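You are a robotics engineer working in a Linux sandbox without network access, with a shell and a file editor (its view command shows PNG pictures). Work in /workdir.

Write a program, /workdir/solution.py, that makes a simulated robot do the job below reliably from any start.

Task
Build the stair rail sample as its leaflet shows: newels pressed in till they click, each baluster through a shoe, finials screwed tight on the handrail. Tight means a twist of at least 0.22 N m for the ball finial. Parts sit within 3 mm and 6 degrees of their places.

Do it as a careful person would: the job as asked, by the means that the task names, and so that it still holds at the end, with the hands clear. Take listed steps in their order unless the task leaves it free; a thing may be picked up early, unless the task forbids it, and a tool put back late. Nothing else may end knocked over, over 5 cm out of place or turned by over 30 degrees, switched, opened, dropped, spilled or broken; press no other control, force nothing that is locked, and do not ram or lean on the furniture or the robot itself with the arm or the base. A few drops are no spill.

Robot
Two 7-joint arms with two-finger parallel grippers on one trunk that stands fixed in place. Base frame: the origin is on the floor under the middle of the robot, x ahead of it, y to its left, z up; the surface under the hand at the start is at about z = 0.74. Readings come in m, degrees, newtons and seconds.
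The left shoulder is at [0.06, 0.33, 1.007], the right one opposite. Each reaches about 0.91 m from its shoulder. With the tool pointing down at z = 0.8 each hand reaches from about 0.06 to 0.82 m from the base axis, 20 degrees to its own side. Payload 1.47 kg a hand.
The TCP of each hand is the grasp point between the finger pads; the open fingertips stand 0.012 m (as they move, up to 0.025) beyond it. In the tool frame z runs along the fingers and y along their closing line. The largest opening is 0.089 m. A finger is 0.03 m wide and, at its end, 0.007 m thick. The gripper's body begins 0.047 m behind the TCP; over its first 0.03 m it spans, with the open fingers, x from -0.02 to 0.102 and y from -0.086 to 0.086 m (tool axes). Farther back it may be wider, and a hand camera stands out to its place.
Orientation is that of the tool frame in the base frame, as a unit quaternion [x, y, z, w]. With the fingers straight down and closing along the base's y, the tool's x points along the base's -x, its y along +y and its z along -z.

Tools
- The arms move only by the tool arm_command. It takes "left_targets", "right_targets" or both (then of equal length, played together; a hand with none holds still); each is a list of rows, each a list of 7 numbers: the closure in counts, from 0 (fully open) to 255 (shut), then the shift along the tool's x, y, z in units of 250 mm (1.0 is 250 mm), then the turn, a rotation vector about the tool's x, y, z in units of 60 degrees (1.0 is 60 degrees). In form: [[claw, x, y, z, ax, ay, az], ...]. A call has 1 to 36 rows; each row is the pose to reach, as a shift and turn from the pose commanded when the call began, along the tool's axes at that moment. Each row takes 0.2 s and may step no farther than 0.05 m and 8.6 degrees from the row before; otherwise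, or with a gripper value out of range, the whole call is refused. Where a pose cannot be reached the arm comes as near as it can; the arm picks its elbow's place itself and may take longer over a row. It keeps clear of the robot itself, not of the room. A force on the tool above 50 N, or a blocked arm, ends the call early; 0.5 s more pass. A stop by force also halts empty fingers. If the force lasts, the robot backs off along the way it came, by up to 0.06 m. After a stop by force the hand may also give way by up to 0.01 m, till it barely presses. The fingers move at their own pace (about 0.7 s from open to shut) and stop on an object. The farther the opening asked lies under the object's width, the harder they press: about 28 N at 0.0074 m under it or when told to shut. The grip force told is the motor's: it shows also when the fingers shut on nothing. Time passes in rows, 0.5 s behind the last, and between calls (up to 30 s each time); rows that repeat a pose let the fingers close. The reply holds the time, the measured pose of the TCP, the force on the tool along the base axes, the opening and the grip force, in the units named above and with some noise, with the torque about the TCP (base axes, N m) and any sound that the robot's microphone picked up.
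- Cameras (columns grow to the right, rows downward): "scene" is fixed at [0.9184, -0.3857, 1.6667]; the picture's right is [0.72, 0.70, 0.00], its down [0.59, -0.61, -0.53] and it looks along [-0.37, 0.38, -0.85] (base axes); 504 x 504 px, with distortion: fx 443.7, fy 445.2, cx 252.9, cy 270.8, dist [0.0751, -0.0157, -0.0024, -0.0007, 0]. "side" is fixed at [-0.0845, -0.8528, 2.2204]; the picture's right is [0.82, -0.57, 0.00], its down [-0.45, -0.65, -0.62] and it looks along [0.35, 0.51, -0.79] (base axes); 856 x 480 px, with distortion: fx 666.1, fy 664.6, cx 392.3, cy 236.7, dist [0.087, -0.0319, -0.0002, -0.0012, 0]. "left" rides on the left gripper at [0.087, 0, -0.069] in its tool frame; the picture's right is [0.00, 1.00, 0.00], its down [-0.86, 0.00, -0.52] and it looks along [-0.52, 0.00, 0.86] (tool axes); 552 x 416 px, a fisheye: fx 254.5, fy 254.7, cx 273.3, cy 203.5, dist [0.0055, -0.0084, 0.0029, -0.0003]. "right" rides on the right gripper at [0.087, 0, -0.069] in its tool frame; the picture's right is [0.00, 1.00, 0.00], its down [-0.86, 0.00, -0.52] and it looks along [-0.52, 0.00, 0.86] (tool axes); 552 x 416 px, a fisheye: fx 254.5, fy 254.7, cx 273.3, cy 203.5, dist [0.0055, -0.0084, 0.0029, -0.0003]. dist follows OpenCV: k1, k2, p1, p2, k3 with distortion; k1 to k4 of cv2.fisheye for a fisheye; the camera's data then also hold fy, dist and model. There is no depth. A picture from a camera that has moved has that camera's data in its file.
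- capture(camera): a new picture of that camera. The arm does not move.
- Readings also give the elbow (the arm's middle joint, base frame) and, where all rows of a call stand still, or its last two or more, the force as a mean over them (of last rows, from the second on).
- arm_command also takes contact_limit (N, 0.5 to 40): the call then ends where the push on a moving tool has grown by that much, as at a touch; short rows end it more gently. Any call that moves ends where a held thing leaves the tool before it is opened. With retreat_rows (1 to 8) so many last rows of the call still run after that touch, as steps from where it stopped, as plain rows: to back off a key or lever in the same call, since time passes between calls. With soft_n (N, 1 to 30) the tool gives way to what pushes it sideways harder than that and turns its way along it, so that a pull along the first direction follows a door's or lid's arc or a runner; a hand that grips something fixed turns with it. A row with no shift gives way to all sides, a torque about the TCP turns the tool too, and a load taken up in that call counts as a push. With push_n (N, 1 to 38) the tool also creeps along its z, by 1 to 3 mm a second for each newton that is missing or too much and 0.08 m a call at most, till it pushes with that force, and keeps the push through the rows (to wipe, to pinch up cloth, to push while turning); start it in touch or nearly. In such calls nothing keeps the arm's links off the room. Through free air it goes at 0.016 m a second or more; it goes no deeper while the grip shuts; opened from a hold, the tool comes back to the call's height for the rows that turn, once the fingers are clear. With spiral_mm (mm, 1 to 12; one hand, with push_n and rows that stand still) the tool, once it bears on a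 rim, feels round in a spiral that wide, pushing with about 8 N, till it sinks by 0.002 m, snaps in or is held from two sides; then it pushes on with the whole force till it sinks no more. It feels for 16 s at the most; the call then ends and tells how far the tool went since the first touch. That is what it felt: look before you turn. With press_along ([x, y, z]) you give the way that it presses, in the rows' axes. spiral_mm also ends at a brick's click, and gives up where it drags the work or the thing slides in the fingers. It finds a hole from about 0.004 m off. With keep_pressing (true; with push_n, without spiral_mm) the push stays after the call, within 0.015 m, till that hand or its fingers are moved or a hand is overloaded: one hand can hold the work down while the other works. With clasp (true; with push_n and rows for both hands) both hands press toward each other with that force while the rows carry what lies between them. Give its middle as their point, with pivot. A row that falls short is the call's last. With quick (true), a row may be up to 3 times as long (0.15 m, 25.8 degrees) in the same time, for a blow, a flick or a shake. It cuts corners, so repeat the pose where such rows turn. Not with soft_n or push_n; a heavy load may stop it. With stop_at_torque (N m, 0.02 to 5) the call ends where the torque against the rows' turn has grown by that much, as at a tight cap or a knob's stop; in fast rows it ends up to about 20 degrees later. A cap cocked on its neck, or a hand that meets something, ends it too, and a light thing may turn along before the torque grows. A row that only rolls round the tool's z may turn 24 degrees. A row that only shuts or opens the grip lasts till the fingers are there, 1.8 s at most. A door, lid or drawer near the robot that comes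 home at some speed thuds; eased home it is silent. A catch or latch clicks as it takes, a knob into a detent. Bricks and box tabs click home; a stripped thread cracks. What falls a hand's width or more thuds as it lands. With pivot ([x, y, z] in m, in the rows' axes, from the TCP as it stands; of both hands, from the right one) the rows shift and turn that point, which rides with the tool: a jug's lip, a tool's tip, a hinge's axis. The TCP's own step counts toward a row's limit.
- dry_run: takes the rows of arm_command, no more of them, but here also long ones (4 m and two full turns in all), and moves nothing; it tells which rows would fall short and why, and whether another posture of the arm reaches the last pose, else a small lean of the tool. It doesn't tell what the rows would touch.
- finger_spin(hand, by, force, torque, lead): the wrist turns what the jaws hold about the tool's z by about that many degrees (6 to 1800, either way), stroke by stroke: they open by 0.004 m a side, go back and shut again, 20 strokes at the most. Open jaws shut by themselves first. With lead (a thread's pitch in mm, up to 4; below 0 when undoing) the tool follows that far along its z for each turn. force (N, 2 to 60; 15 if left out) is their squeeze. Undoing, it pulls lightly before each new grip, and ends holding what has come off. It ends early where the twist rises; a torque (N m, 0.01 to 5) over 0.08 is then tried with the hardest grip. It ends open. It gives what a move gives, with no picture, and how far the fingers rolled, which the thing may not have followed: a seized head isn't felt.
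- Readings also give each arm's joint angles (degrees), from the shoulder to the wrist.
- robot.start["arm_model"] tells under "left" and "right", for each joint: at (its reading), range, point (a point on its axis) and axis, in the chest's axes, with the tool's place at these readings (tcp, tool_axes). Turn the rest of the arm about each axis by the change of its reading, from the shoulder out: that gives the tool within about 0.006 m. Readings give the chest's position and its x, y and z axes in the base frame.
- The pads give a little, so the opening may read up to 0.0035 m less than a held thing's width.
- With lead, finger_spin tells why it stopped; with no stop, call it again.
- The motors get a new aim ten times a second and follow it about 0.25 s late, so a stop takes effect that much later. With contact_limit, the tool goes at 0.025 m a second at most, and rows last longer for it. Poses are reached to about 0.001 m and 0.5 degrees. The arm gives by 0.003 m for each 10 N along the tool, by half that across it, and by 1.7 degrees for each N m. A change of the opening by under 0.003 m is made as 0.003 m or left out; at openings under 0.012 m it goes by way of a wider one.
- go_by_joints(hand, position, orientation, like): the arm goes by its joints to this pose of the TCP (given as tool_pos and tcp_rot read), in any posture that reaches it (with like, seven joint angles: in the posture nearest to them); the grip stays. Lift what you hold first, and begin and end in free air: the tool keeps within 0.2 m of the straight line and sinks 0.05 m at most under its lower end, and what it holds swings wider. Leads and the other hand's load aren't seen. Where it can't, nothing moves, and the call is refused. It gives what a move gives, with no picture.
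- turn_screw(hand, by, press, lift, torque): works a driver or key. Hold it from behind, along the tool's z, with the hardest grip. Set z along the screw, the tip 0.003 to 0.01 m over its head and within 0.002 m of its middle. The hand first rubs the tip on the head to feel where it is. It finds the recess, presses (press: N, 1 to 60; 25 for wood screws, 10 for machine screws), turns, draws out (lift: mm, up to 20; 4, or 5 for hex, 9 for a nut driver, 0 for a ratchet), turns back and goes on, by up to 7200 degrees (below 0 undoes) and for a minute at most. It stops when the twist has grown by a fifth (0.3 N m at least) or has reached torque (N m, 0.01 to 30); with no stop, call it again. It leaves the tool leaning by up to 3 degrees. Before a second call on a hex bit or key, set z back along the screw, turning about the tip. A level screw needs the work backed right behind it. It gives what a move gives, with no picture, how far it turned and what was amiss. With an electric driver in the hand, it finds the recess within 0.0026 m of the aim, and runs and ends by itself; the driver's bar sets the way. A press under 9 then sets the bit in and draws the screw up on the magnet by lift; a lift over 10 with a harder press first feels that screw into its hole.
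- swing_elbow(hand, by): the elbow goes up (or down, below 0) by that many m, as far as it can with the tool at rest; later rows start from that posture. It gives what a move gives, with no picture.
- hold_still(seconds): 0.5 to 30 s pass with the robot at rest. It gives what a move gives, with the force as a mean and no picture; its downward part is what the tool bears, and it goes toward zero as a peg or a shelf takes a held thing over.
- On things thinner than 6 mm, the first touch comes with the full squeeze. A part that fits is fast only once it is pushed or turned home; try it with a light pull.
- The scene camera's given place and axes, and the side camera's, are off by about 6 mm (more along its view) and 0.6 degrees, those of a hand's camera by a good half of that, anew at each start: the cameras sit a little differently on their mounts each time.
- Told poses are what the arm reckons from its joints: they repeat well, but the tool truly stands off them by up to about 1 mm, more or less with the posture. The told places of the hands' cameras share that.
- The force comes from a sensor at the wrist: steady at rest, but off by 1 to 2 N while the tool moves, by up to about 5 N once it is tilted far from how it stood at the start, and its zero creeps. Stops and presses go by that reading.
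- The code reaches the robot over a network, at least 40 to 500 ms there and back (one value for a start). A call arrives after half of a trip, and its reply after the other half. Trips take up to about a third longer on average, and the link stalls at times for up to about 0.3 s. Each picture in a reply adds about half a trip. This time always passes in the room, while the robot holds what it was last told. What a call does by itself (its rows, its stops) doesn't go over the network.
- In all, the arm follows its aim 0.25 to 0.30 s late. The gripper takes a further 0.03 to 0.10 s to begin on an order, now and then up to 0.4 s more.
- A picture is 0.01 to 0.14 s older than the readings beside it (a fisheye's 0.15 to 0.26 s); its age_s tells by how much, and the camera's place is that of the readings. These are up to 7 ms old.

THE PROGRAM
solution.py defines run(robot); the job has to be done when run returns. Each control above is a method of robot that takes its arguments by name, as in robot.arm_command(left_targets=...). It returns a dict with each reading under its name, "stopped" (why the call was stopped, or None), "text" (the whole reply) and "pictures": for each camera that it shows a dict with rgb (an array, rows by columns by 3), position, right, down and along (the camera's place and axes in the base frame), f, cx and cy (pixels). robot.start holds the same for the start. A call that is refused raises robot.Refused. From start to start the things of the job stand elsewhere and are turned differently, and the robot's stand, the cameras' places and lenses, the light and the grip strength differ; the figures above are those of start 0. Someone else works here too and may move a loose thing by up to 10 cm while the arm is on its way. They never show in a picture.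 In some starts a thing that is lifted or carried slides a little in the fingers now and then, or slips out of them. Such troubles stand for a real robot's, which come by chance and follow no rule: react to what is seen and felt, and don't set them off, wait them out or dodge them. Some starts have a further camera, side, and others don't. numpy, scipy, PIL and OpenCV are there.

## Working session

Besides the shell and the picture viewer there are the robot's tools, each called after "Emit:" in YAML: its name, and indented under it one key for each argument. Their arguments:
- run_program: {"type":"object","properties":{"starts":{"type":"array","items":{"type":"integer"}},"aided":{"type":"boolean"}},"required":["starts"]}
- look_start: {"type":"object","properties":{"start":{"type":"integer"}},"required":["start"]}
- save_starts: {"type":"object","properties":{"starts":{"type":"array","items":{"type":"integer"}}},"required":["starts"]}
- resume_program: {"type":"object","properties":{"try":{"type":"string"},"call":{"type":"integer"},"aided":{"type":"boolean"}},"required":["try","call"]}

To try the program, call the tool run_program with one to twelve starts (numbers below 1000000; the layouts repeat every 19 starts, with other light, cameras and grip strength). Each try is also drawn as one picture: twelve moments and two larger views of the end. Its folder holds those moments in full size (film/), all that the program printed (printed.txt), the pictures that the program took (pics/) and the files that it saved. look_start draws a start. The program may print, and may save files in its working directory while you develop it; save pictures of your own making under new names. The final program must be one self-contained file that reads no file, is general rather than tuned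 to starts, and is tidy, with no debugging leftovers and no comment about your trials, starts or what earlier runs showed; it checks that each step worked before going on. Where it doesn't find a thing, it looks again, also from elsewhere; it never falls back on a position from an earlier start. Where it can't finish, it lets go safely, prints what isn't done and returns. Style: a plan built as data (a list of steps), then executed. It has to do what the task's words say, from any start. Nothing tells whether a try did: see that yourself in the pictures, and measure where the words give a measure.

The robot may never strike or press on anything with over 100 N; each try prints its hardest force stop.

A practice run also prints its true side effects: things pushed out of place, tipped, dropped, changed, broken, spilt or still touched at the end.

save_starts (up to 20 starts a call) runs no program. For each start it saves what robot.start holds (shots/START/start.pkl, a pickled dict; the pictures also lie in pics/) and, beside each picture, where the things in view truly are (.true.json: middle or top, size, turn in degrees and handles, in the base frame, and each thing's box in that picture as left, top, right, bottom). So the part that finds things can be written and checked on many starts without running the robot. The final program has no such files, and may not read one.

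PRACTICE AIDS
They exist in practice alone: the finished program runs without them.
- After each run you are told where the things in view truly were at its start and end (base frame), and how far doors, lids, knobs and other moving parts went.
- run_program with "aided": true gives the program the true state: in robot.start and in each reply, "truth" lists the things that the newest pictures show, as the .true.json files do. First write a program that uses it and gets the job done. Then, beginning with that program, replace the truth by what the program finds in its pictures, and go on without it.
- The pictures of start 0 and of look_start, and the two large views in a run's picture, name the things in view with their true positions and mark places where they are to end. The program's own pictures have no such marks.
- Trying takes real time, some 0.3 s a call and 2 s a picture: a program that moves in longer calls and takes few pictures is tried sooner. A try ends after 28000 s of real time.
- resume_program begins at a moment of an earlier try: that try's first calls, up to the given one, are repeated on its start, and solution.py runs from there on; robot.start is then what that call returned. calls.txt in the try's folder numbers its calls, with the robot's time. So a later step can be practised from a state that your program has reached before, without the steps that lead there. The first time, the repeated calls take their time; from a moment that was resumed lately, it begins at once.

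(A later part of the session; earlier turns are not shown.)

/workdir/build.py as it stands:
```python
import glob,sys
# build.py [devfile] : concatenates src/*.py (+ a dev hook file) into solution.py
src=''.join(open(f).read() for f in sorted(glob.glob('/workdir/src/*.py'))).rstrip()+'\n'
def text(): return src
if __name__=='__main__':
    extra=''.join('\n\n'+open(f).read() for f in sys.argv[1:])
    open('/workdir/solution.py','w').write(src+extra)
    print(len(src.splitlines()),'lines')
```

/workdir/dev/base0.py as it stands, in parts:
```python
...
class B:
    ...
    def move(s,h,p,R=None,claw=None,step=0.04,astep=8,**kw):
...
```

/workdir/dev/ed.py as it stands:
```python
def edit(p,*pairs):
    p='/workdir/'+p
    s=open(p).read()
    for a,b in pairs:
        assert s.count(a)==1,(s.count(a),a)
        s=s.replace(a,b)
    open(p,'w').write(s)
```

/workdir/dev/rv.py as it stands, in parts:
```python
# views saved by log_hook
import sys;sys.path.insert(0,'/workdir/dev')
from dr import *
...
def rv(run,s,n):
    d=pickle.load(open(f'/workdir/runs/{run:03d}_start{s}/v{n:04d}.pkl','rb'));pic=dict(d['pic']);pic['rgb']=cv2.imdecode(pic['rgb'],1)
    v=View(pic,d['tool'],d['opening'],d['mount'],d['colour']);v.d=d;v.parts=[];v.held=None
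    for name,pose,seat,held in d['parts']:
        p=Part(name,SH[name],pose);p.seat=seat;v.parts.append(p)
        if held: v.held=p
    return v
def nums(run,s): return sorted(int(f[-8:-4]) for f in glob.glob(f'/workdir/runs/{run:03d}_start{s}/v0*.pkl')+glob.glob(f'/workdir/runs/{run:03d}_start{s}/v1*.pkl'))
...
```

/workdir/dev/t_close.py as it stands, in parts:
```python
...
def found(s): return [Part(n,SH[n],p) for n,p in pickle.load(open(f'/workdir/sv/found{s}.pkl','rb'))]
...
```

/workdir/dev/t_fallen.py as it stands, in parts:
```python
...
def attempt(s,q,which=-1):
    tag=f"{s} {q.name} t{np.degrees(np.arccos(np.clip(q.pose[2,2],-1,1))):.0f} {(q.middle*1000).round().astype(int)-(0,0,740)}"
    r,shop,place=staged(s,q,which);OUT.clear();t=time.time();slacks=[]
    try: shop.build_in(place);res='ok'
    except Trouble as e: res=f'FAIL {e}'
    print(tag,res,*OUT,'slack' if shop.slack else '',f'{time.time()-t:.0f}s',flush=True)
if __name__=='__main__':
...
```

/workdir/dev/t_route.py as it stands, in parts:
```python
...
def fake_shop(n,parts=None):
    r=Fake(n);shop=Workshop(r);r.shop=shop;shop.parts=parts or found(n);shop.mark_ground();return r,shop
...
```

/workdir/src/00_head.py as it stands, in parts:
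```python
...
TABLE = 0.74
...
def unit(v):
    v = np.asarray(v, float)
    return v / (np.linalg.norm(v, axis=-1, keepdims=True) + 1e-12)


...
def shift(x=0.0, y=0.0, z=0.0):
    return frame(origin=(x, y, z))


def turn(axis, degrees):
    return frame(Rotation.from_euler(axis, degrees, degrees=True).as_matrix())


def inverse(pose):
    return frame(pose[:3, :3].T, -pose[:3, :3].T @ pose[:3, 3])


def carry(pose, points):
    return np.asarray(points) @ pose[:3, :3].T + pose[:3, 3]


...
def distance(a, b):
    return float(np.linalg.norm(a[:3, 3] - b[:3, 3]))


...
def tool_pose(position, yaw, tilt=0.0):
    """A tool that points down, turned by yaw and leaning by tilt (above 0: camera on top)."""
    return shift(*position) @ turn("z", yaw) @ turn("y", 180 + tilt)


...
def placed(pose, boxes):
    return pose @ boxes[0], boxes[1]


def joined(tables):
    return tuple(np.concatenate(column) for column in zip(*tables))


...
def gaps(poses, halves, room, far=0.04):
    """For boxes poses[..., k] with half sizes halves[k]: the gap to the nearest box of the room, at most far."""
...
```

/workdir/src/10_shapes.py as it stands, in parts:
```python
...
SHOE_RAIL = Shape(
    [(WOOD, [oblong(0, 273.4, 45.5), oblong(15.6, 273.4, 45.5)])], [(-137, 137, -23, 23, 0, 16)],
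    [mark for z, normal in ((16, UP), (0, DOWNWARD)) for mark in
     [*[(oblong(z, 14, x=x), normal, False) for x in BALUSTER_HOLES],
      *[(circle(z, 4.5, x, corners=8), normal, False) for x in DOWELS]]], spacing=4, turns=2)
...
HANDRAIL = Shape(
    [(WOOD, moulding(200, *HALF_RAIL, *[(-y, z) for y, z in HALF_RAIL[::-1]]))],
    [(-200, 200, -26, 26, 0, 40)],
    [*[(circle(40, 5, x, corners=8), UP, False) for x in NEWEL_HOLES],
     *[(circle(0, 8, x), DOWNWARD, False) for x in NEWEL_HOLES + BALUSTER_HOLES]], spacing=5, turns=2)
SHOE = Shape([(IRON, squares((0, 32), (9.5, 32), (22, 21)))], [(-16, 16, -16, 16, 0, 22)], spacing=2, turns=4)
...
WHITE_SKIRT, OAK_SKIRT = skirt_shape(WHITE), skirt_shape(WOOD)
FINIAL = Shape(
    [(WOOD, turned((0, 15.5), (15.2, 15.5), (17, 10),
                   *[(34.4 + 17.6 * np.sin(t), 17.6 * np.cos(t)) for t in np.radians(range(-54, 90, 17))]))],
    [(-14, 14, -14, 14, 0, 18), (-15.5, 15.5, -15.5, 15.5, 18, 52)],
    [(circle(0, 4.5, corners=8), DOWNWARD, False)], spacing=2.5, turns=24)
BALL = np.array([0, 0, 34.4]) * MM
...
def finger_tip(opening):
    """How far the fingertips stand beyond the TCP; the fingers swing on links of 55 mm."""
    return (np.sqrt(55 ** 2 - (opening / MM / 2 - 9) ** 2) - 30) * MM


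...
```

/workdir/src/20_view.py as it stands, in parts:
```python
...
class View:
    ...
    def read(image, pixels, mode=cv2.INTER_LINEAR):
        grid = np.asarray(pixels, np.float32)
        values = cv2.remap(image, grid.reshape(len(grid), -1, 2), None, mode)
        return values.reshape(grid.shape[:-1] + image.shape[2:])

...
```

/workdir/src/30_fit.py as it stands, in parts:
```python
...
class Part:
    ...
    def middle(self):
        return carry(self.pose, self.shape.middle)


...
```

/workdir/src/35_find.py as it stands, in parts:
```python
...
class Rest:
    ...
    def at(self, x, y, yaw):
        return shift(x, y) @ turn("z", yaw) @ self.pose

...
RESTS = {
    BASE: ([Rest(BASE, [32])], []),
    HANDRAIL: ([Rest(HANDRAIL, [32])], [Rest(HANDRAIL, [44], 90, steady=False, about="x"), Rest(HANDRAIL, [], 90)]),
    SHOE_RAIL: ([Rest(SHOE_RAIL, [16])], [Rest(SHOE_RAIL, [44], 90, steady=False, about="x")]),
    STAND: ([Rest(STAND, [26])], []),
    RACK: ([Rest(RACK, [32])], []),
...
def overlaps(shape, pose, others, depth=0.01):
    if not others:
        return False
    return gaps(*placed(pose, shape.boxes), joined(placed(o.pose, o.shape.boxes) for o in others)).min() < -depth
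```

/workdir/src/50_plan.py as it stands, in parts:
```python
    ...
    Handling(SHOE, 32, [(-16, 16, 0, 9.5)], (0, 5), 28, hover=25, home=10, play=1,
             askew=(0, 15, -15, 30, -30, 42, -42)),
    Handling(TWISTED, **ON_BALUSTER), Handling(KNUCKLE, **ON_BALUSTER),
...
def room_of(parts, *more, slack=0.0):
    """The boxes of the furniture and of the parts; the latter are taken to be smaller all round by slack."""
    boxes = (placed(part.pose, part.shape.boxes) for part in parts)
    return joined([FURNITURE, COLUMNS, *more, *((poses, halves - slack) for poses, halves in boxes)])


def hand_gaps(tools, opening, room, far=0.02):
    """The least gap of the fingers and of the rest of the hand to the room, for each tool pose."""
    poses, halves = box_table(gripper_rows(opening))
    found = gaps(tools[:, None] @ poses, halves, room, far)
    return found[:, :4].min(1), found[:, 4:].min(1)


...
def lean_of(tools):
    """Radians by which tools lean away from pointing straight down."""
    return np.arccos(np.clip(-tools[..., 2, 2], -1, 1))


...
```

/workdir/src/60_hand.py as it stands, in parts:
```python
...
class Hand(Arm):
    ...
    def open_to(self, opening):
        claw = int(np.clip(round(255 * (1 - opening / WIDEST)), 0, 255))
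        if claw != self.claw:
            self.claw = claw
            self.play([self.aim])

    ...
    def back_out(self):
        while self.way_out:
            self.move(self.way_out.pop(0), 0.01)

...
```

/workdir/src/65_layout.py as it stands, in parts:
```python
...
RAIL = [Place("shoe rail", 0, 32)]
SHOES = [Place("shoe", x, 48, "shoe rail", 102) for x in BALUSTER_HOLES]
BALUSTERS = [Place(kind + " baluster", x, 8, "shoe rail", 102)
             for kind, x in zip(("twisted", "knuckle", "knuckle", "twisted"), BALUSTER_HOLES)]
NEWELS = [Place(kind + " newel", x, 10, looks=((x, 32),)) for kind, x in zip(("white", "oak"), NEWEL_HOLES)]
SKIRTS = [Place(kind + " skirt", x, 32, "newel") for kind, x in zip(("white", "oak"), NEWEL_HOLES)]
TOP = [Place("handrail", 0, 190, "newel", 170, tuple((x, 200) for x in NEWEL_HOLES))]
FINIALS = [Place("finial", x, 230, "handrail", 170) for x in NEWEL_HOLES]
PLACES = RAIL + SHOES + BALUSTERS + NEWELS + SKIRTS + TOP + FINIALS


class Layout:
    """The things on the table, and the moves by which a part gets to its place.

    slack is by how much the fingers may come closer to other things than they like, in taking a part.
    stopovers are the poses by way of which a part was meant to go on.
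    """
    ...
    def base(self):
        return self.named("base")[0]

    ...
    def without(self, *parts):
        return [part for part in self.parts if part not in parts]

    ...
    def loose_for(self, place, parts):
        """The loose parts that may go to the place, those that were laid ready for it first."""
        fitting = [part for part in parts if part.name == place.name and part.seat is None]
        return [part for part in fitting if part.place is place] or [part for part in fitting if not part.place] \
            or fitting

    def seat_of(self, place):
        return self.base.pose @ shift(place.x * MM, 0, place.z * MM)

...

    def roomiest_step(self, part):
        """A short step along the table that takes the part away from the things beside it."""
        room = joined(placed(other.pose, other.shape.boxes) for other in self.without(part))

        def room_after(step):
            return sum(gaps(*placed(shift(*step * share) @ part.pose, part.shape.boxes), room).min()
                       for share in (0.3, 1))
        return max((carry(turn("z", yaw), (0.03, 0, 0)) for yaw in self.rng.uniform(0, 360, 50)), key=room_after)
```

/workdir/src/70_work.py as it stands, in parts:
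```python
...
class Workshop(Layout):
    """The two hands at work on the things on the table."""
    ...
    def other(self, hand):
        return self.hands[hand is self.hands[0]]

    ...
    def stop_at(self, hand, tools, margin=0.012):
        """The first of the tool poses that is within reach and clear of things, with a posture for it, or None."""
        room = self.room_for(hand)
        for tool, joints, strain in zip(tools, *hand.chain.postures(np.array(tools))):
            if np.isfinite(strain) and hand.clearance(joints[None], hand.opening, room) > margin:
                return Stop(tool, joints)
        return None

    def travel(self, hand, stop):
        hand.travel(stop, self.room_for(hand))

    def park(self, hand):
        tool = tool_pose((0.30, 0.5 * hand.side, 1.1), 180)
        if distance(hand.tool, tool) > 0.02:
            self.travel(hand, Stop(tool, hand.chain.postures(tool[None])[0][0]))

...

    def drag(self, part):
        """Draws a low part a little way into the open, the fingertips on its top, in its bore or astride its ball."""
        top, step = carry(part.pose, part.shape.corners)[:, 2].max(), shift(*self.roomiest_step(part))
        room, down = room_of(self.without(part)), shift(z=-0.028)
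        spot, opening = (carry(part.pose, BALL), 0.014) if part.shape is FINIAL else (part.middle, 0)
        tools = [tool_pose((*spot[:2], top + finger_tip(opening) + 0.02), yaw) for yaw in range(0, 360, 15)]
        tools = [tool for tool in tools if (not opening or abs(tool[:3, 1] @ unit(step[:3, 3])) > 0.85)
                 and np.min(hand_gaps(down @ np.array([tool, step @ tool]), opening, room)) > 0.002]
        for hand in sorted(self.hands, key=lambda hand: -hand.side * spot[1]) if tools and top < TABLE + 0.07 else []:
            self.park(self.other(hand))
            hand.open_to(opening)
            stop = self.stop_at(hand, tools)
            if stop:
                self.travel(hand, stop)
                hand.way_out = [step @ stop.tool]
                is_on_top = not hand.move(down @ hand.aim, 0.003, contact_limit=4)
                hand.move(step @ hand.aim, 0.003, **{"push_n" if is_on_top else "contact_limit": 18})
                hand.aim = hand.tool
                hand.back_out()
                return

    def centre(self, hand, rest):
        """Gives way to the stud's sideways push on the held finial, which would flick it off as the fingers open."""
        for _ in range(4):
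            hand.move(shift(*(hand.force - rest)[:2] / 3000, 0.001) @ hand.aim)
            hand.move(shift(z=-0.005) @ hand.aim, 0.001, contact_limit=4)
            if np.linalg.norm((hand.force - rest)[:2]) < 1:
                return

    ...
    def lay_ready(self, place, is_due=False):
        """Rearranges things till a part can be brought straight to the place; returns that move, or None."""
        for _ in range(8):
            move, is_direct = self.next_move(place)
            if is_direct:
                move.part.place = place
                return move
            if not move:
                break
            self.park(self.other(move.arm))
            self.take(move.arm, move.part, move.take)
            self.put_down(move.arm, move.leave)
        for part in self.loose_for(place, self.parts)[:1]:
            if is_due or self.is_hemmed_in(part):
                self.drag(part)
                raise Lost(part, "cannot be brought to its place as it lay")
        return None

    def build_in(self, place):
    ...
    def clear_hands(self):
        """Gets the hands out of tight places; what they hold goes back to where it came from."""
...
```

```bash
cd /workdir && export OMP_NUM_THREADS=1 OPENBLAS_NUM_THREADS=1 && python3 - <<'E'
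import sys,re;sys.path.insert(0,'dev')
from ed import edit
s=open('src/70_work.py').read()
old=s[s.index('    def drag(self, part):'):s.index('    def centre(self')]
edit('src/70_work.py',(old,'''    def drag(self, part):
        """Draws a low part a little way into the open, the fingertips on its top, in its bore or astride its ball."""
        for step, tools, opening in self.ways_to_drag(part):
            for hand in sorted(self.hands, key=lambda hand: -hand.side * part.middle[1]):
                self.park(self.other(hand))
                hand.open_to(opening)
                stop = self.stop_at(hand, tools, 0.008)
                if stop:
                    self.travel(hand, stop)
                    hand.way_out = [step @ stop.tool]
                    if hand.move(DIP @ hand.aim, 0.003, contact_limit=4):
                        hand.move(step @ hand.aim, 0.003, contact_limit=18)
                    else:
                        hand.move(step @ hand.aim, 0.003, push_n=16, press_along=(-hand.aim[2, :3]).tolist())
                    hand.aim = hand.tool
                    hand.back_out()
                    return

'''))
s=open('src/65_layout.py').read()
old=s[s.index('    def roomiest_step'):]
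edit('src/65_layout.py',(old,'''    def roomy_steps(self, part):
        """Short steps along the table that take the part away from the things beside it, the best first."""
        room = joined(placed(other.pose, other.shape.boxes) for other in self.without(part))

        def room_after(step):
            return sum(gaps(*placed(shift(*step[:3, 3] * share) @ part.pose, part.shape.boxes), room).min()
                       for share in (0.3, 1))
        yaws = np.arange(0, 360, 24) + self.rng.uniform(0, 24)
        return sorted((shift(*carry(turn("z", yaw), (0.03, 0, 0))) for yaw in yaws), key=room_after, reverse=True)[:5]

    def ways_to_drag(self, part):
        """(step, tool poses over the part from which a dip and the step are clear, opening) for a low part."""
        top, room = carry(part.pose, part.shape.corners)[:, 2].max(), room_of(self.without(part))
        spot, opening = (carry(part.pose, BALL), 0.014) if part.shape is FINIAL else (part.middle, 0)
        over = shift(*spot[:2], top + 0.02) @ DRAG_STANCES @ shift(z=-finger_tip(opening))
        for step in self.roomy_steps(part) if top < TABLE + 0.07 else []:
            is_clear = np.min([hand_gaps(way @ over, opening, room) for way in (DIP, step @ DIP)], (0, 1)) > 0.002
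            is_astride = np.abs(over[:, :3, 1] @ unit(step[:3, 3])) > 0.7
            tools = over[is_clear & (is_astride | (not opening))]
            if len(tools):
                yield step, tools, opening
'''),
('''PLACES = RAIL + SHOES + BALUSTERS + NEWELS + SKIRTS + TOP + FINIALS
''','''PLACES = RAIL + SHOES + BALUSTERS + NEWELS + SKIRTS + TOP + FINIALS

# How the fingertips may stand on a part to draw it along, the most upright first, and their way down onto it.
DRAG_STANCES = np.array([tool_pose((0, 0, 0), yaw, tilt) @ turn("x", roll) @ shift(x=-0.012 * np.sign(tilt))
                         for lean in (0, 18, -18, 36, -36) for tilt, roll in sorted({(0, lean), (lean, 0)})
                         for yaw in range(0, 360, 15)])
DIP = shift(z=-0.028)
'''))
edit('src/50_plan.py',("             askew=(0, 15, -15, 30, -30, 42, -42)),","             askew=(0, 15, -15, 30, -30, 42, -42), sideways=(22, (-10, 10, -10, 10))),"))
E
python3 build.py; awk 'length>120' src/*.py
cat > dev/t_drop.py <<'E'
# offline: parts dropped at random along their way; can they be brought to their places?
import sys;sys.path.insert(0,'/workdir/dev')
from t_fallen import *
_ways=Workshop.ways_to_drag
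def ways(s,part):
    for w in _ways(s,part): s.last_step=w[0];yield w
Workshop.ways_to_drag=ways
_drag=Workshop.drag
def drag(s,part):
    n=s.hands[0].robot.t;s.moved=False;_tr=s.travel
    def tr(h,stop):
        _tr(h,stop)
        if stop.tool[2,3]<0.9: s.moved=f'{h.name[0]}{np.degrees(lean_of(stop.tool)):.0f}'
    s.travel=tr
    try: _drag(s,part)
    finally: del s.travel
    OUT.append(f'drag:{s.moved}')
    if s.moved:
        new=shift(*s.last_step[:3,3]*0.75)@part.pose
        if not overlaps(part.shape,new,s.without(part),0.006): part.pose=new
Workshop.drag=drag
def dropped(seed,names):
    rng=np.random.default_rng(seed);s=int(rng.integers(19));name=names[seed%len(names)]
    P=found(s);r,shop=fake_shop(s,P);places=[pl for pl in PLACES if pl.name==name];place=places[rng.integers(len(places))]
    early=name=='finial' and rng.random()<0.5
    for pl in PLACES[:5 if early else PLACES.index(place)]:
        o=shop.loose_for(pl,P)[0];o.place=pl;o.pose=shop.seat_of(pl);o.seat=inverse(shop.base.pose)@o.pose
    q=shop.loose_for(place,P)[0];P.remove(q)
    if not early and PLACES.index(place)>5:
        for o in [o for o in P if o.name=='finial' and o.seat is None]: P.remove(o)
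    room=joined(placed(o.pose,o.shape.boxes) for o in P)
    rests=[x for k in RESTS[q.shape] for x in k if x.heights and (q.shape in (SHOE,WHITE_SKIRT,OAK_SKIRT) or abs(x.pose[2,2])<0.5 or q.shape in (HANDRAIL,SHOE_RAIL))]
    while True:
        u=rng.random()**2;xy=q.middle[:2]*(1-u)+shop.seat_of(place)[:2,3]*u+rng.normal(0,0.09 if name=='finial' else 0.05,2)
        pose=rests[rng.integers(len(rests))].at(*xy,rng.uniform(0,360))
        steps=[carry(turn('z',yaw),(d,0,0)) for d in np.arange(0,0.08,0.002) for yaw in rng.permutation(np.arange(0,360,30))]
        step=next((v for v in steps if gaps(*placed(shift(*v)@pose,q.shape.boxes),room).min()>0.0003),None)
        if step is None: continue
        pose=shift(*step)@pose;g=gaps(*placed(pose,q.shape.boxes),room).min()
        if 0.24<xy[0]<0.9 and abs(xy[1])<0.68 and (g<0.012 or rng.random()<0.15): break
    q.pose=pose;q.place=place;P.append(q)
    return s,r,shop,place,q,early
def trial(seed,names):
    s,r,shop,place,q,early=dropped(seed,names)
    tag=f"{seed}/{s} {q.name}{place.x}{'e' if early else ''} t{np.degrees(np.arccos(np.clip(q.pose[2,2],-1,1))):.0f} {(q.middle*1000).round().astype(int)-(0,0,740)}"
    OUT.clear();t=time.time();res='FAIL'
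    for k in range(6):
        try:
            if early and not shop.lay_ready(place): OUT.append('notready');break
            if not early: shop.build_in(place)
            res='ok';break
        except Trouble as e:
            if 'cannot be' not in str(e): OUT.append(f'[{e}]')
            try: shop.clear_hands()
            except Trouble as e: OUT.append(f'[[{e}]]');break
            if OUT[-2:]==['drag:False']*2 or OUT.count('drag:False')>1: break
    print(res,tag,*[o for o in OUT if not o.startswith('NO-')],f'{time.time()-t:.0f}s',flush=True)
if __name__=='__main__':
    for seed in range(int(sys.argv[1]),int(sys.argv[2])): trial(seed,sys.argv[3].split(','))
E
cat > /tmp/t10.py <<'E'
import sys;sys.path.insert(0,'/workdir/dev')
from t_drop import *
from rv import rv,nums
v=rv(20,88,nums(20,88)[-1]);r,shop=fake_shop(12,v.parts)
for p,pl in zip([p for p in v.parts if p.name=='shoe rail'],RAIL): p.place=pl
for p in v.parts:
    if p.name=='shoe' and p.seat is not None: p.place=min(SHOES,key=lambda pl:distance(shop.seat_of(pl),p.pose))
sh=[p for p in v.parts if p.name=='shoe' and p.seat is None][0]
p0=sh.pose;shop.drag(sh);sh.pose=p0
print(np.round([(np.array(x)[:3,3]+0.012*np.sign(round(-x[2,0],3))*x[:3,0])[2] for x in DRAG_STANCES[::24]],4))
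t=time.time();shop.build_in(SHOES[3]);print(OUT,time.time()-t)
E
python3 /tmp/t10.py & timeout 400 python3 dev/t_drop.py 0 8 shoe; wait
```

```text
2140 lines
ok 0/16 shoe34 t0 [ 644 -392   11] 2s
ok 1/8 shoe34 t0 [660 -95  11] 1s
[ 0.      0.     -0.0074 -0.0074  0.      0.     -0.0141 -0.0141  0.    ]
ok 2/15 shoe-34 t90 [544  -6  16] ssh*:r0,24(4.4 66s) ssh*:r44,-30(1.4) 75s
ok 3/15 shoe-102 t180 [ 745 -366   11] ssh*:r60,-6(1.4 51s) ssh*:r59,-15(1.9) 63s
ok 4/13 shoe102 t90 [ 690 -172   16] ssh*:r0,50(2.9) 11s
ok 5/12 shoe102 t114 [523 -86  14] ssh*:r-31,-31(6.5 52s) ssh*:r-39,35(2.8 12s) 69sTraceback (most recent call last):
  File "/tmp/t10.py", line 11, in <module>
    t=time.time();shop.build_in(SHOES[3]);print(OUT,time.time()-t)
                  ~~~~~~~~~~~~~^^^^^^^^^^
  File "/workdir/src/70_work.py", line 343, in build_in
    move = self.lay_ready(place, is_due=True)
  File "/workdir/src/70_work.py", line 337, in lay_ready
    raise Lost(part, "cannot be brought to its place as it lay")
S.Lost: the shoe cannot be brought to its place as it lay
```

```bash
cd /workdir; ls; wc -l src/*.py; diff -r bak/src_0450 src
```

```text
bak
build.py
dev
log.txt
mont.py
pics
runs
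shots
solution.py
src
start0
sv
tr.py
up.py
v
   127 src/00_head.py
   225 src/10_shapes.py
   158 src/20_view.py
   179 src/30_fit.py
   221 src/35_find.py
    92 src/40_chain.py
    94 src/45_arm.py
   228 src/50_plan.py
   148 src/60_hand.py
   191 src/65_layout.py
   477 src/70_work.py
  2140 total
diff -r bak/src_0450/50_plan.py src/50_plan.py
70c70
<              askew=(0, 15, -15, 30, -30, 42, -42)),
---
>              askew=(0, 15, -15, 30, -30, 42, -42), sideways=(22, (-10, 10, -10, 10))),
diff -r bak/src_0450/65_layout.py src/65_layout.py
16a17,22
> # How the fingertips may stand on a part to draw it along, the most upright first, and their way down onto it.
> DRAG_STANCES = np.array([tool_pose((0, 0, 0), yaw, tilt) @ turn("x", roll) @ shift(x=-0.012 * np.sign(tilt))
>                          for lean in (0, 18, -18, 36, -36) for tilt, roll in sorted({(0, lean), (lean, 0)})
>                          for yaw in range(0, 360, 15)])
> DIP = shift(z=-0.028)
> 
165,166c171,172
<     def roomiest_step(self, part):
<         """A short step along the table that takes the part away from the things beside it."""
---
>     def roomy_steps(self, part):
>         """Short steps along the table that take the part away from the things beside it, the best first."""
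170c176
<             return sum(gaps(*placed(shift(*step * share) @ part.pose, part.shape.boxes), room).min()
---
>             return sum(gaps(*placed(shift(*step[:3, 3] * share) @ part.pose, part.shape.boxes), room).min()
172c178,191
<         return max((carry(turn("z", yaw), (0.03, 0, 0)) for yaw in self.rng.uniform(0, 360, 50)), key=room_after)
---
>         yaws = np.arange(0, 360, 24) + self.rng.uniform(0, 24)
>         return sorted((shift(*carry(turn("z", yaw), (0.03, 0, 0))) for yaw in yaws), key=room_after, reverse=True)[:5]
> 
>     def ways_to_drag(self, part):
>         """(step, tool poses over the part from which a dip and the step are clear, opening) for a low part."""
>         top, room = carry(part.pose, part.shape.corners)[:, 2].max(), room_of(self.without(part))
>         spot, opening = (carry(part.pose, BALL), 0.014) if part.shape is FINIAL else (part.middle, 0)
>         over = shift(*spot[:2], top + 0.02) @ DRAG_STANCES @ shift(z=-finger_tip(opening))
>         for step in self.roomy_steps(part) if top < TABLE + 0.07 else []:
>             is_clear = np.min([hand_gaps(way @ over, opening, room) for way in (DIP, step @ DIP)], (0, 1)) > 0.002
>             is_astride = np.abs(over[:, :3, 1] @ unit(step[:3, 3])) > 0.7
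>             tools = over[is_clear & (is_astride | (not opening))]
>             if len(tools):
>                 yield step, tools, opening
diff -r bak/src_0450/70_work.py src/70_work.py
273,290c273,287
<         top, step = carry(part.pose, part.shape.corners)[:, 2].max(), shift(*self.roomiest_step(part))
<         room, down = room_of(self.without(part)), shift(z=-0.028)
<         spot, opening = (carry(part.pose, BALL), 0.014) if part.shape is FINIAL else (part.middle, 0)
<         tools = [tool_pose((*spot[:2], top + finger_tip(opening) + 0.02), yaw) for yaw in range(0, 360, 15)]
<         tools = [tool for tool in tools if (not opening or abs(tool[:3, 1] @ unit(step[:3, 3])) > 0.85)
<                  and np.min(hand_gaps(down @ np.array([tool, step @ tool]), opening, room)) > 0.002]
<         for hand in sorted(self.hands, key=lambda hand: -hand.side * spot[1]) if tools and top < TABLE + 0.07 else []:
<             self.park(self.other(hand))
<             hand.open_to(opening)
<             stop = self.stop_at(hand, tools)
<             if stop:
<                 self.travel(hand, stop)
<                 hand.way_out = [step @ stop.tool]
<                 is_on_top = not hand.move(down @ hand.aim, 0.003, contact_limit=4)
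<                 hand.move(step @ hand.aim, 0.003, **{"push_n" if is_on_top else "contact_limit": 18})
<                 hand.aim = hand.tool
<                 hand.back_out()
<                 return
---
>         for step, tools, opening in self.ways_to_drag(part):
>             for hand in sorted(self.hands, key=lambda hand: -hand.side * part.middle[1]):
>                 self.park(self.other(hand))
>                 hand.open_to(opening)
>                 stop = self.stop_at(hand, tools, 0.008)
>                 if stop:
>                     self.travel(hand, stop)
>                     hand.way_out = [step @ stop.tool]
>                     if hand.move(DIP @ hand.aim, 0.003, contact_limit=4):
>                         hand.move(step @ hand.aim, 0.003, contact_limit=18)
>                     else:
>                         hand.move(step @ hand.aim, 0.003, push_n=16, press_along=(-hand.aim[2, :3]).tolist())
>                     hand.aim = hand.tool
>                     hand.back_out()
>                     return
```

```bash
cd /workdir; cat src/00_head.py src/45_arm.py src/50_plan.py
```

```text
"""Builds the stair rail sample with two arms and the cameras on their hands.

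The hands survey the table, calibrate their cameras on it and fit edge models to the parts. The plan
is a list of steps; each step looks again, moves one part along a checked path and verifies the result.
Lengths are in metres (part drawings in millimetres), angles in degrees, poses are 4 x 4 matrices.
"""
import itertools
from collections import Counter, defaultdict, namedtuple

import cv2
import numpy as np
from scipy.optimize import least_squares
from scipy.sparse.csgraph import dijkstra
from scipy.spatial.transform import Rotation

MM = 0.001
TABLE = 0.74
HANDS = ("left", "right")


# ---------------------------------------------------------------- geometry

def unit(v):
    v = np.asarray(v, float)
    return v / (np.linalg.norm(v, axis=-1, keepdims=True) + 1e-12)


def frame(axes=np.eye(3), origin=(0, 0, 0)):
    pose = np.eye(4)
    pose[:3, :3], pose[:3, 3] = axes, origin
    return pose


def shift(x=0.0, y=0.0, z=0.0):
    return frame(origin=(x, y, z))


def turn(axis, degrees):
    return frame(Rotation.from_euler(axis, degrees, degrees=True).as_matrix())


def inverse(pose):
    return frame(pose[:3, :3].T, -pose[:3, :3].T @ pose[:3, 3])


def carry(pose, points):
    return np.asarray(points) @ pose[:3, :3].T + pose[:3, 3]


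def squared(axes):
    """The rotation matrix nearest to a rounded one."""
    u, _, vt = np.linalg.svd(np.asarray(axes, float))
    return u @ vt


def nudged(pose, twist, pivot):
    """The pose after a shift twist[:3] and a turn twist[3:] (radians) about the pivot."""
    axes = Rotation.from_rotvec(twist[3:]).as_matrix()
    return frame(axes, pivot + twist[:3] - axes @ pivot) @ pose


def angle_between(a, b):
    """Degrees of turn from one pose to another."""
    cosine = (np.sum(a[:3, :3] * b[:3, :3]) - 1) / 2
    return float(np.degrees(np.arccos(np.clip(cosine, -1, 1))))


def distance(a, b):
    return float(np.linalg.norm(a[:3, 3] - b[:3, 3]))


def yaw_of(tool):
    """The turn of a tool's closing line about the vertical, as tool_pose takes it."""
    return float(np.degrees(np.arctan2(-tool[0, 1], tool[1, 1])))


def tool_pose(position, yaw, tilt=0.0):
    """A tool that points down, turned by yaw and leaning by tilt (above 0: camera on top)."""
    return shift(*position) @ turn("z", yaw) @ turn("y", 180 + tilt)


def box_table(rows):
    """Boxes given in millimetres as (x0, x1, y0, y1, z0, z1), as (poses, half sizes)."""
    spans = np.array(rows, float).reshape(-1, 3, 2) * MM
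    return np.array([shift(*middle) for middle in spans.mean(2)]), np.abs(np.diff(spans)[..., 0]) / 2


def placed(pose, boxes):
    return pose @ boxes[0], boxes[1]


def joined(tables):
    return tuple(np.concatenate(column) for column in zip(*tables))


def within(points, room):
    """The points in the frame of each box of the room, as (axis, point, box)."""
    axes = room[0][:, :3, :3].transpose(2, 1, 0)
    return points @ axes - np.sum(axes * room[0][:, :3, 3].T, 1, keepdims=True)


def point_gaps(points, room):
    """The distance from each point to each box of the room."""
    return np.sqrt(np.sum(np.maximum(np.abs(within(points, room)) - room[1].T[:, None], 0) ** 2, 0))


def gaps(poses, halves, room, far=0.04):
    """For boxes poses[..., k] with half sizes halves[k]: the gap to the nearest box of the room, at most far."""
    shape, (room_poses, room_halves) = poses.shape[:-2], room
    halves = np.broadcast_to(halves, shape + (3,)).reshape(-1, 3)
    poses = poses.reshape(-1, 4, 4)
    result = np.full(len(poses), far)
    apart = within(poses[:, :3, 3], room)
    outside = np.sum(np.maximum(np.abs(apart) - room_halves.T[:, None], 0) ** 2, 0)
    mine, theirs = np.nonzero(outside < (np.linalg.norm(halves, axis=1)[:, None] + far) ** 2)
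    t, a, b = apart[:, mine, theirs].T, room_halves[theirs], halves[mine]
    axes = room_poses[theirs, :3, :3].transpose(0, 2, 1) @ poses[mine, :3, :3]
    size = np.abs(axes)
    gap = np.maximum((np.abs(t) - a - np.einsum("nij,nj->ni", size, b)).max(1),
                     (np.abs(np.einsum("ni,nij->nj", t, axes)) - b - np.einsum("ni,nij->nj", a, size)).max(1))
    i, j = [1, 2, 0], [2, 0, 1]
    across = np.abs(t[:, j, None] * axes[:, i] - t[:, i, None] * axes[:, j]) - a[:, i, None] * size[:, j] \
        - a[:, j, None] * size[:, i] - b[:, None, i] * size[:, :, j] - b[:, None, j] * size[:, :, i]
    length = np.sqrt(np.maximum(1 - axes ** 2, 1e-9))
    np.minimum.at(result, mine, np.maximum(gap, np.where(length > 0.05, across / length, -1).max((1, 2))))
    return result.reshape(shape)


class Arm:
    """What the planner knows of an arm: its chain, its posture and the grasps that it has tried."""

    def __init__(self, name, start):
        self.name, self.rng, self.tried = name, np.random.default_rng(0), []
        self.chain = Chain(start["arm_model"][name], np.array(start["chest position"]))
        self.joints, self.opening = np.radians(start[name + "_joint angles"]), start[name + "_grip_width"]

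    def tries_at(self, tools):
        """How often a grasp much like each of these has been tried; with the part still there, it was in vain."""
        tried = np.reshape(self.tried, (-1, 4, 4))
        is_near = np.linalg.norm(tools[:, None, :3, 3] - tried[:, :3, 3], axis=2) < 0.035
        cosines = (np.einsum("aij,bij->ab", tools[:, :3, :3], tried[:, :3, :3]) - 1) / 2
        return np.sum(is_near & (cosines > np.cos(np.radians(22))), 1)

    def boxes(self):
        tool = self.chain.forward(self.joints)[0][0]
        cubes = np.array([shift(*point) for point in self.chain.spine(self.joints)[0, ::3]])
        return joined([(cubes, np.full((len(cubes), 3), 0.07)), placed(tool, box_table(gripper_rows(0.089)))])

    def link_gaps(self, joints, room):
        """The gap between the room and the forearm and wrist in each posture."""
        points = self.chain.spine(joints)[:, 12:]
        return point_gaps(points.reshape(-1, 3), room).reshape(len(points), -1).min(1) - Chain.GIRTH

    def clearance(self, joints, opening, room, load=None):
        """The least gap between the room and the arm, its hand and its load (boxes in the tool frame)."""
        poses, halves = joined([box_table(gripper_rows(opening)), *([load] if load else [])])
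        tools = self.chain.forward(joints)[0]
        return min(gaps(tools[:, None] @ poses, halves, room).min(), self.link_gaps(joints, room).min())

    def sweep(self, joints, poses, opening, room):
        """The postures along a short way close to things, or None if it is not clear."""
        fingers, body = hand_gaps(np.array(poses), opening, room)
        if fingers.min() < 0.001 or body.min() < 0.0035:
            return None
        path = self.chain.follow(joints, poses)
        return path if path is not None and self.link_gaps(np.r_[path, [joints]], room).min() > 0.008 else None

    def between(self, first, last, step=0.012):
        """Postures on the straight way in joint space, so close that no point of the hand steps further."""
        count = int(np.abs(last - first) @ [0.7, 0.7, 0.4, 0.6, 0.3, 0.35, 0.2] / step / 1.5) + 2
        return np.linspace(first, last, count)

    def route(self, start, goal, opening, room, load=None, margin=0.02):
        """Postures that lead from start to goal clear of the room, as corners of a path, or None."""
        ends = np.array([start, goal])
        tools = self.chain.forward(ends)[0]
        stops, seeds = [], []
        for k, rise in itertools.product((0, 1), (0.04, 0.09, 0.16, 0.24, 0.32)):
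            inward = unit((self.chain.shoulder - tools[k, :3, 3]) * [1, 1, 0])
            stops += [shift(*inward * pull + [0, 0, rise]) @ tools[k] for pull in (0, 0.04 + rise / 2)]
            seeds += [ends[k]] * 2
        for share in self.rng.random(40):
            seeds.append(ends[0] + share * (ends[1] - ends[0]))
            stops.append(shift(*self.rng.normal((-0.05, 0, 0.15), 0.09)) @ self.chain.forward(seeds[-1])[0][0])
        nodes, arrived = self.chain.solve(np.array(stops), seeds, 20, limits=self.chain.limits * 0.96)
        nodes = np.array([*ends, *(node for node in nodes[arrived & (nodes[:, 3] < Chain.EASY[3, 1])]
                                   if self.clearance(node[None], opening, room, load) > margin)])
        places = self.chain.forward(nodes)[0][:, :3, 3]
        lengths = 0.05 + np.linalg.norm(places[:, None] - places, axis=2) \
            + 0.15 * np.linalg.norm(nodes[:, None] - nodes, axis=2)
        tight = [min(margin, self.clearance(end[None], opening, room, load) - 0.001) for end in ends]
        checked = set()
        for _ in range(250):
            total, before = dijkstra(lengths, indices=0, return_predecessors=True)
            if np.isinf(total[1]):
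                break
            path = [1]
            while path[0]:
                path.insert(0, before[path[0]])
            for a, b in zip(path, path[1:]):
                if (a, b) not in checked:
                    if not self._clear(nodes[a], nodes[b], [tight[n] if n < 2 else margin for n in (a, b)],
                                       margin, opening, room, load):
                        lengths[a, b] = lengths[b, a] = np.inf
                        break
                    checked.add((a, b))
            else:
                return nodes[path]
        return None

    def _clear(self, first, last, tight, margin, opening, room, load):
        """Whether a leg keeps the margin; near its ends, what the ends themselves keep is enough."""
        joints = self.between(first, last)
        places = self.chain.forward(joints)[0][:, :3, 3]
        needs = np.min([least + 0.15 * np.linalg.norm(places - end, axis=1)
                        for least, end in zip(tight, places[[0, -1]])] + [np.full(len(places), margin)], 0)
        poses, halves = joined([box_table(gripper_rows(opening)), *([load] if load else [])])
        found = np.c_[gaps(self.chain.forward(joints)[0][:, None] @ poses, halves, room, margin),
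                      self.link_gaps(joints, room)]
        return bool((found.min(1) >= needs - 1e-9).all())


# ---------------------------------------------------------------- planning grasps and paths

FURNITURE = box_table([(200, 1600, -900, 900, 600, TABLE / MM), (-120, 180, -480, 480, 600, 765),
                       (-100, 30, -50, 50, 600, 1700), (1060, 1600, -900, 900, 600, 1000),
                       (0, 1600, 860, 1000, 600, 1700), (0, 1600, -1000, -860, 600, 1700)])
COLUMNS = joined(placed(shift(0.06, y) @ turn("z", yaw), box_table([(-100, 100, -100, 100, 740, 1090)]))
                 for y in (-0.33, 0.33) for yaw in (0, 30, 60))
RETREATS = [(0.07, 0), (0.05, 0.04), (0.02, 0.06), (0.045, 0), (0.1, 0), (0.07, 0.07), (0.13, 0), (0.02, 0.11)]

Grasps = namedtuple("Grasps", "tools costs width")
Stop = namedtuple("Stop", "tool joints")
Visit = namedtuple("Visit", "pose tool askew width opening outside raised")
Move = namedtuple("Move", "part arm take leave cost")


class Handling:
    """How a shape is gripped and how it goes into its seat, in millimetres.

    It is gripped across its y on patches (x0, x1, z0, z1). heart is where the pads had best be and need the least
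    area they cover. hover is the height over the seat for a last look, slide what it goes by its own weight and
    play how far it may be off and still go in. It is lowered till it is pushed back with touch newtons; with less
    than home to go, it has found its way in. ends are the places along a long part that need a look of their own.
    most_lean limits how the hand may stand at the seat. A small part may be pinched askew by the degrees listed:
    it then turns square in the fingers. sideways is the (width, patch) by which it may be gripped across its z.
    """

    def __init__(self, shape, width, patches, heart, need, hover, home, play, slide=0, touch=6, ends=(),
                 leans=range(-180, 180, 5), most_lean=91, askew=(0,), sideways=None):
        self.shape, self.touch, self.ends, self.most_lean, self.askew = shape, touch, ends, most_lean, askew
        self.hover, self.home, self.play, self.slide = hover * MM, home * MM, play * MM, slide * MM
        self.sides = np.array(shape.alike()[::max(1, shape.turns // 12)])
        groups = [self._group(lean, patch, heart, need, width * MM) for lean in leans for patch in patches]
        for roll, lean in itertools.product((90, -90) if sideways else (), range(-30, 31, 10)):
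            group = self._group(lean, sideways[1], (0, 0), need, sideways[0] * MM)
            groups.append(Grasps(shift(*shape.middle) @ turn("x", roll) @ group.tools, group.costs + 3, group.width))
        self.groups = [group for group in groups if len(group.tools)]

    @staticmethod
    def _group(lean, patch, heart, need, width):
        """The grasps on one patch at one lean, the cheapest first."""
        (x0, x1, z0, z1), tip = patch, finger_tip(width) / MM
        spots = np.stack(np.meshgrid(np.linspace(x0, x1, 15), 0, np.linspace(z0, z1, 15)), -1).reshape(-1, 3)
        centred = tool_pose(np.clip([heart[0], 0, heart[1]], spots.min(0), spots.max(0)), 0, lean)
        offsets = np.stack(np.meshgrid([-16, -10, -5, 0, 5, 10, 16], 0, np.arange(-tip - 8, 15, 1.5)), -1)
        offsets = offsets.reshape(-1, 3)
        x, _, z = np.moveaxis(carry(inverse(centred), spots) - offsets[:, None], -1, 0)
        touched = (np.abs(x) < 14) & (z < tip - 1) & (z > tip - 36)
        area = touched.mean(1) * (x1 - x0) * (z1 - z0) + 1e-9
        off = np.linalg.norm((touched @ spots)[:, ::2] / (touched.sum(1)[:, None] + 1e-9) - heart, axis=1)
        costs = 1.5 * need / area + off / 60 + np.abs(offsets[:, 0]) / 40 + np.abs(offsets[:, 2] + 5) / 100
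        order = np.argsort(costs)
        order = order[area[order] > need]
        tools = np.tile(centred, (len(order), 1, 1))
        tools[:, :3, 3] = carry(centred, offsets[order]) * MM
        return Grasps(tools, costs[order], width)


UPRIGHT = range(-60, 61, 5)
ON_NEWEL = dict(width=42, heart=(0, 158), need=330, hover=37, home=14, play=1.2)
ON_BALUSTER = dict(width=12.7, patches=[(-6, 6, 152, 182), (-6, 6, 40, 78)], heart=(0, 168), need=150, hover=90,
                   home=22, play=0.9)
ON_SKIRT = dict(width=59, patches=[(-29, 29, 0, 17.5)], heart=(0, 9), need=70, hover=223, home=10, play=1.2, slide=20)
HANDLING = {handling.shape: handling for handling in [
    Handling(SHOE_RAIL, 46, [(x - 14, x + 14, 0, 16) for x in (0, -55, 55)], (0, 8), 150, hover=30, home=6, play=1,
             touch=4, leans=UPRIGHT),
    Handling(HANDRAIL, 52, [(-14, 14, 9, 33)], (0, 20), 330, hover=68, home=5, play=1, touch=3, ends=NEWEL_HOLES,
             leans=[*UPRIGHT, *range(150, 211, 15)], sideways=(40, (-14, 14, -20, 20))),
    Handling(SHOE, 32, [(-16, 16, 0, 9.5)], (0, 5), 28, hover=25, home=10, play=1,
             askew=(0, 15, -15, 30, -30, 42, -42), sideways=(22, (-10, 10, -10, 10))),
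    Handling(TWISTED, **ON_BALUSTER), Handling(KNUCKLE, **ON_BALUSTER),
    Handling(WHITE_NEWEL, patches=[(-21, 21, 135, 178), (-21, 21, 85, 125), (-21, 21, 25, 62)], **ON_NEWEL),
    Handling(OAK_NEWEL, patches=[(-21, 21, 148, 178), (-21, 21, 25, 62)], **ON_NEWEL),
    Handling(WHITE_SKIRT, **ON_SKIRT), Handling(OAK_SKIRT, **ON_SKIRT),
    Handling(FINIAL, 35, [(-4, 4, 30.4, 38.4)], (0, 34.4), 55, hover=48, home=10.5, play=1.2, touch=4,
             most_lean=1, sideways=(52, (-4, 4, -4, 4)))]}


def room_of(parts, *more, slack=0.0):
    """The boxes of the furniture and of the parts; the latter are taken to be smaller all round by slack."""
    boxes = (placed(part.pose, part.shape.boxes) for part in parts)
    return joined([FURNITURE, COLUMNS, *more, *((poses, halves - slack) for poses, halves in boxes)])


def hand_gaps(tools, opening, room, far=0.02):
    """The least gap of the fingers and of the rest of the hand to the room, for each tool pose."""
    poses, halves = box_table(gripper_rows(opening))
    found = gaps(tools[:, None] @ poses, halves, room, far)
    return found[:, :4].min(1), found[:, 4:].min(1)


def near(room, point, radius):
    keep = point_gaps(point[None], room)[0] < radius
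    return room[0][keep], room[1][keep]


def lean_of(tools):
    """Radians by which tools lean away from pointing straight down."""
    return np.arccos(np.clip(-tools[..., 2, 2], -1, 1))


class Site:
    """A pose at which a part is taken or left, among other things. The ways to hold it are keyed (side, group).

    A seat is entered from the part's hover, any other site from where the part is free of its surroundings.
    """

    def __init__(self, part, pose, others, is_seat=False, askew=0, slack=0.0):
        shape = part.shape
        self.part, self.pose, self.others, self.askew, self.handling = part, pose, others, askew, HANDLING[shape]
        self.around = room_of(others, slack=slack)
        self.room = joined([self.around, placed(pose, shape.boxes)])
        self.close = near(self.room, carry(pose, shape.middle), 0.35)
        self.rise = self.handling.hover - self.handling.slide if is_seat else 0.02 + next(
            z for z in np.arange(0.005, 1, 0.005)
            if gaps(*placed(shift(z=z) @ pose, shape.boxes), self.around).min() > 0.0015)
        self.sides = pose @ turn("z", askew) @ self.handling.sides
        self.firsts = self.sides[:, None] @ np.array([group.tools[0] for group in self.handling.groups])
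        self.usable = (is_seat | (np.abs(self.firsts[..., 2, 1]) < 0.55)) & \
            (lean_of(self.firsts) < np.radians(self.handling.most_lean if is_seat else 91))
        self._postures, self._costs, self._crowding, self._visits = {}, {}, {}, {}

    def costs(self, arm):
        """What each key costs the arm as far as is known: 0 before it is tried, infinite where it is of no use."""
        return self._costs.setdefault(arm, np.where(self.usable, 0.0, np.inf))

    def reach(self, arm, groups):
        """Works out the arm's postures for the groups that are marked True."""
        costs = self.costs(arm)
        new = (costs == 0) & groups
        if new.any():
            postures, strains = arm.chain.postures(self.firsts[new])
            costs[new] = strains + 0.35 * lean_of(self.firsts[new]) ** 2 + arm.tries_at(self.firsts[new]) ** 2
            self._postures.update({(arm, tuple(key)): posture for key, posture in zip(np.argwhere(new), postures)})

    def keys(self, arm):
        """(key, posture, cost) of the ways to hold it that the arm has been found to reach."""
        costs = self.costs(arm)
        return [(key, self._postures[arm, key], costs[key])
                for key in map(tuple, np.argwhere((costs > 0) & np.isfinite(costs)))]

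    def tools(self, key):
        return self.sides[key[0]] @ self.handling.groups[key[1]].tools

    def crowding(self, key):
        """For each grasp of a key: what its lack of room costs, and the opening with which to come and go."""
        if key not in self._crowding:
            tools, width = self.tools(key), self.handling.groups[key[1]].width
            costs, openings = np.full(len(tools), np.inf), np.zeros(len(tools))
            shut = hand_gaps(tools, width, near(self.around, tools[0, :3, 3], 0.12), 0.004)[0]
            span = width * np.abs(turn("z", self.askew)[0, :2]).sum()
            for play, penalty in ((0.005, 0), (0.0025, 0.7)):
                tried = np.flatnonzero(np.isinf(costs) & (shut > 0.0014))
                fingers, body = hand_gaps(tools[tried], span + 2 * play, self.close)
                fingers = np.minimum(fingers, shut[tried])
                cost = penalty + 2 * np.exp(-np.maximum(body, 0) / 0.005) + np.exp(-np.maximum(fingers, 0) / 0.001)
                costs[tried] = np.where((fingers > 0.0014) & (body > 0.004), cost, np.inf)
                openings[tried] = span + 2 * play
            self._crowding[key] = costs, openings
            for table in self._costs.values() if np.isinf(costs).all() else []:
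                table[key] = np.inf
        return self._crowding[key]

    def visit(self, arm, key, grasp):
        """The ways of the empty and of the laden hand at a grasp, or None where they are not clear."""
        if (arm, key, grasp) not in self._visits:
            self._visits[arm, key, grasp] = self._visit(arm, key, grasp)
        if self._visits[arm, key, grasp] is None:
            self.costs(arm)[key] = np.inf
        return self._visits[arm, key, grasp]

    def _visit(self, arm, key, grasp):
        tool, opening, width = self.tools(key)[grasp], self.crowding(key)[1][grasp], self.handling.groups[key[1]].width
        joints, arrived = arm.chain.solve(tool, self._postures[arm, key], limits=Chain.EASY)
        lifted = line(tool, shift(z=self.rise) @ tool)
        laden = arm.sweep(joints[0], lifted, width, self.around) if arrived[0] else None
        for back, up in [] if laden is None else RETREATS:
            outside = shift(z=up) @ tool @ shift(z=-back)
            empty = arm.sweep(joints[0], line(tool, outside, 0.01), opening, self.room)
            if empty is not None and all(arm.clearance(empty[-1:], wide, self.room) > 0.007
                                         for wide in (opening, 0.012, 0.04, 0.07)):
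                return Visit(self.pose, tool, self.askew, width, opening,
                             Stop(outside, empty[-1]), Stop(lifted[-1], laden[-1]))
        return None

    def is_open(self, arms):
        """Whether any hand gets at the part."""
        for arm in arms:
            self.reach(arm, True)
            for key, _, _ in self.keys(arm):
                costs = self.crowding(key)[0] + self.handling.groups[key[1]].costs
                if np.isfinite(costs.min()) and self.visit(arm, key, costs.argmin()):
                    return True
        return False


def best_move(arms, here, there, below=np.inf):
    """The cheapest move of one hand between two sites, or None; leave.pose is the part's pose at its end."""
    handling, ranked, best, routeless = here.handling, [], None, set()
    for arm in arms:
        for site, other in ((here, there), (there, here)):
            site.reach(arm, np.isfinite(other.costs(arm)).any(0))
        ends = {}
        for key, last, cost in there.keys(arm):
            ends.setdefault(key[1], []).append((key, last, cost))
        for key, first, cost in here.keys(arm):
            ranked += [(cost + more + 0.1 * np.abs(first - last).max(), arm, key, end)
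                       for end, last, more in ends.get(key[1], [])]
    ranked.sort(key=lambda item: item[0] + handling.groups[item[2][1]].costs[0])
    for cost, arm, key, end in ranked:
        own = handling.groups[key[1]].costs
        if cost + own[0] > below - 0.15:
            break
        if (arm, key) in routeless or np.isinf(here.costs(arm)[key] + there.costs(arm)[end]) \
                or np.isinf(here.crowding(key)[0]).all():
            continue
        costs = cost + own + here.crowding(key)[0] + there.crowding(end)[0]
        grasp = costs.argmin()
        take = here.visit(arm, key, grasp) if costs[grasp] < below else None
        leave = take and there.visit(arm, end, grasp)
        if leave:
            load = placed(inverse(take.tool) @ here.pose, handling.shape.boxes)
            if arm.route(take.raised.joints, leave.raised.joints, take.width, here.around, load) is None:
                routeless.add((arm, key))
                continue
            pose = there.pose @ handling.sides[end[0]] @ inverse(handling.sides[key[0]])
            best, below = Move(here.part, arm, take, leave._replace(pose=pose), costs[grasp]), costs[grasp]
    return best
```

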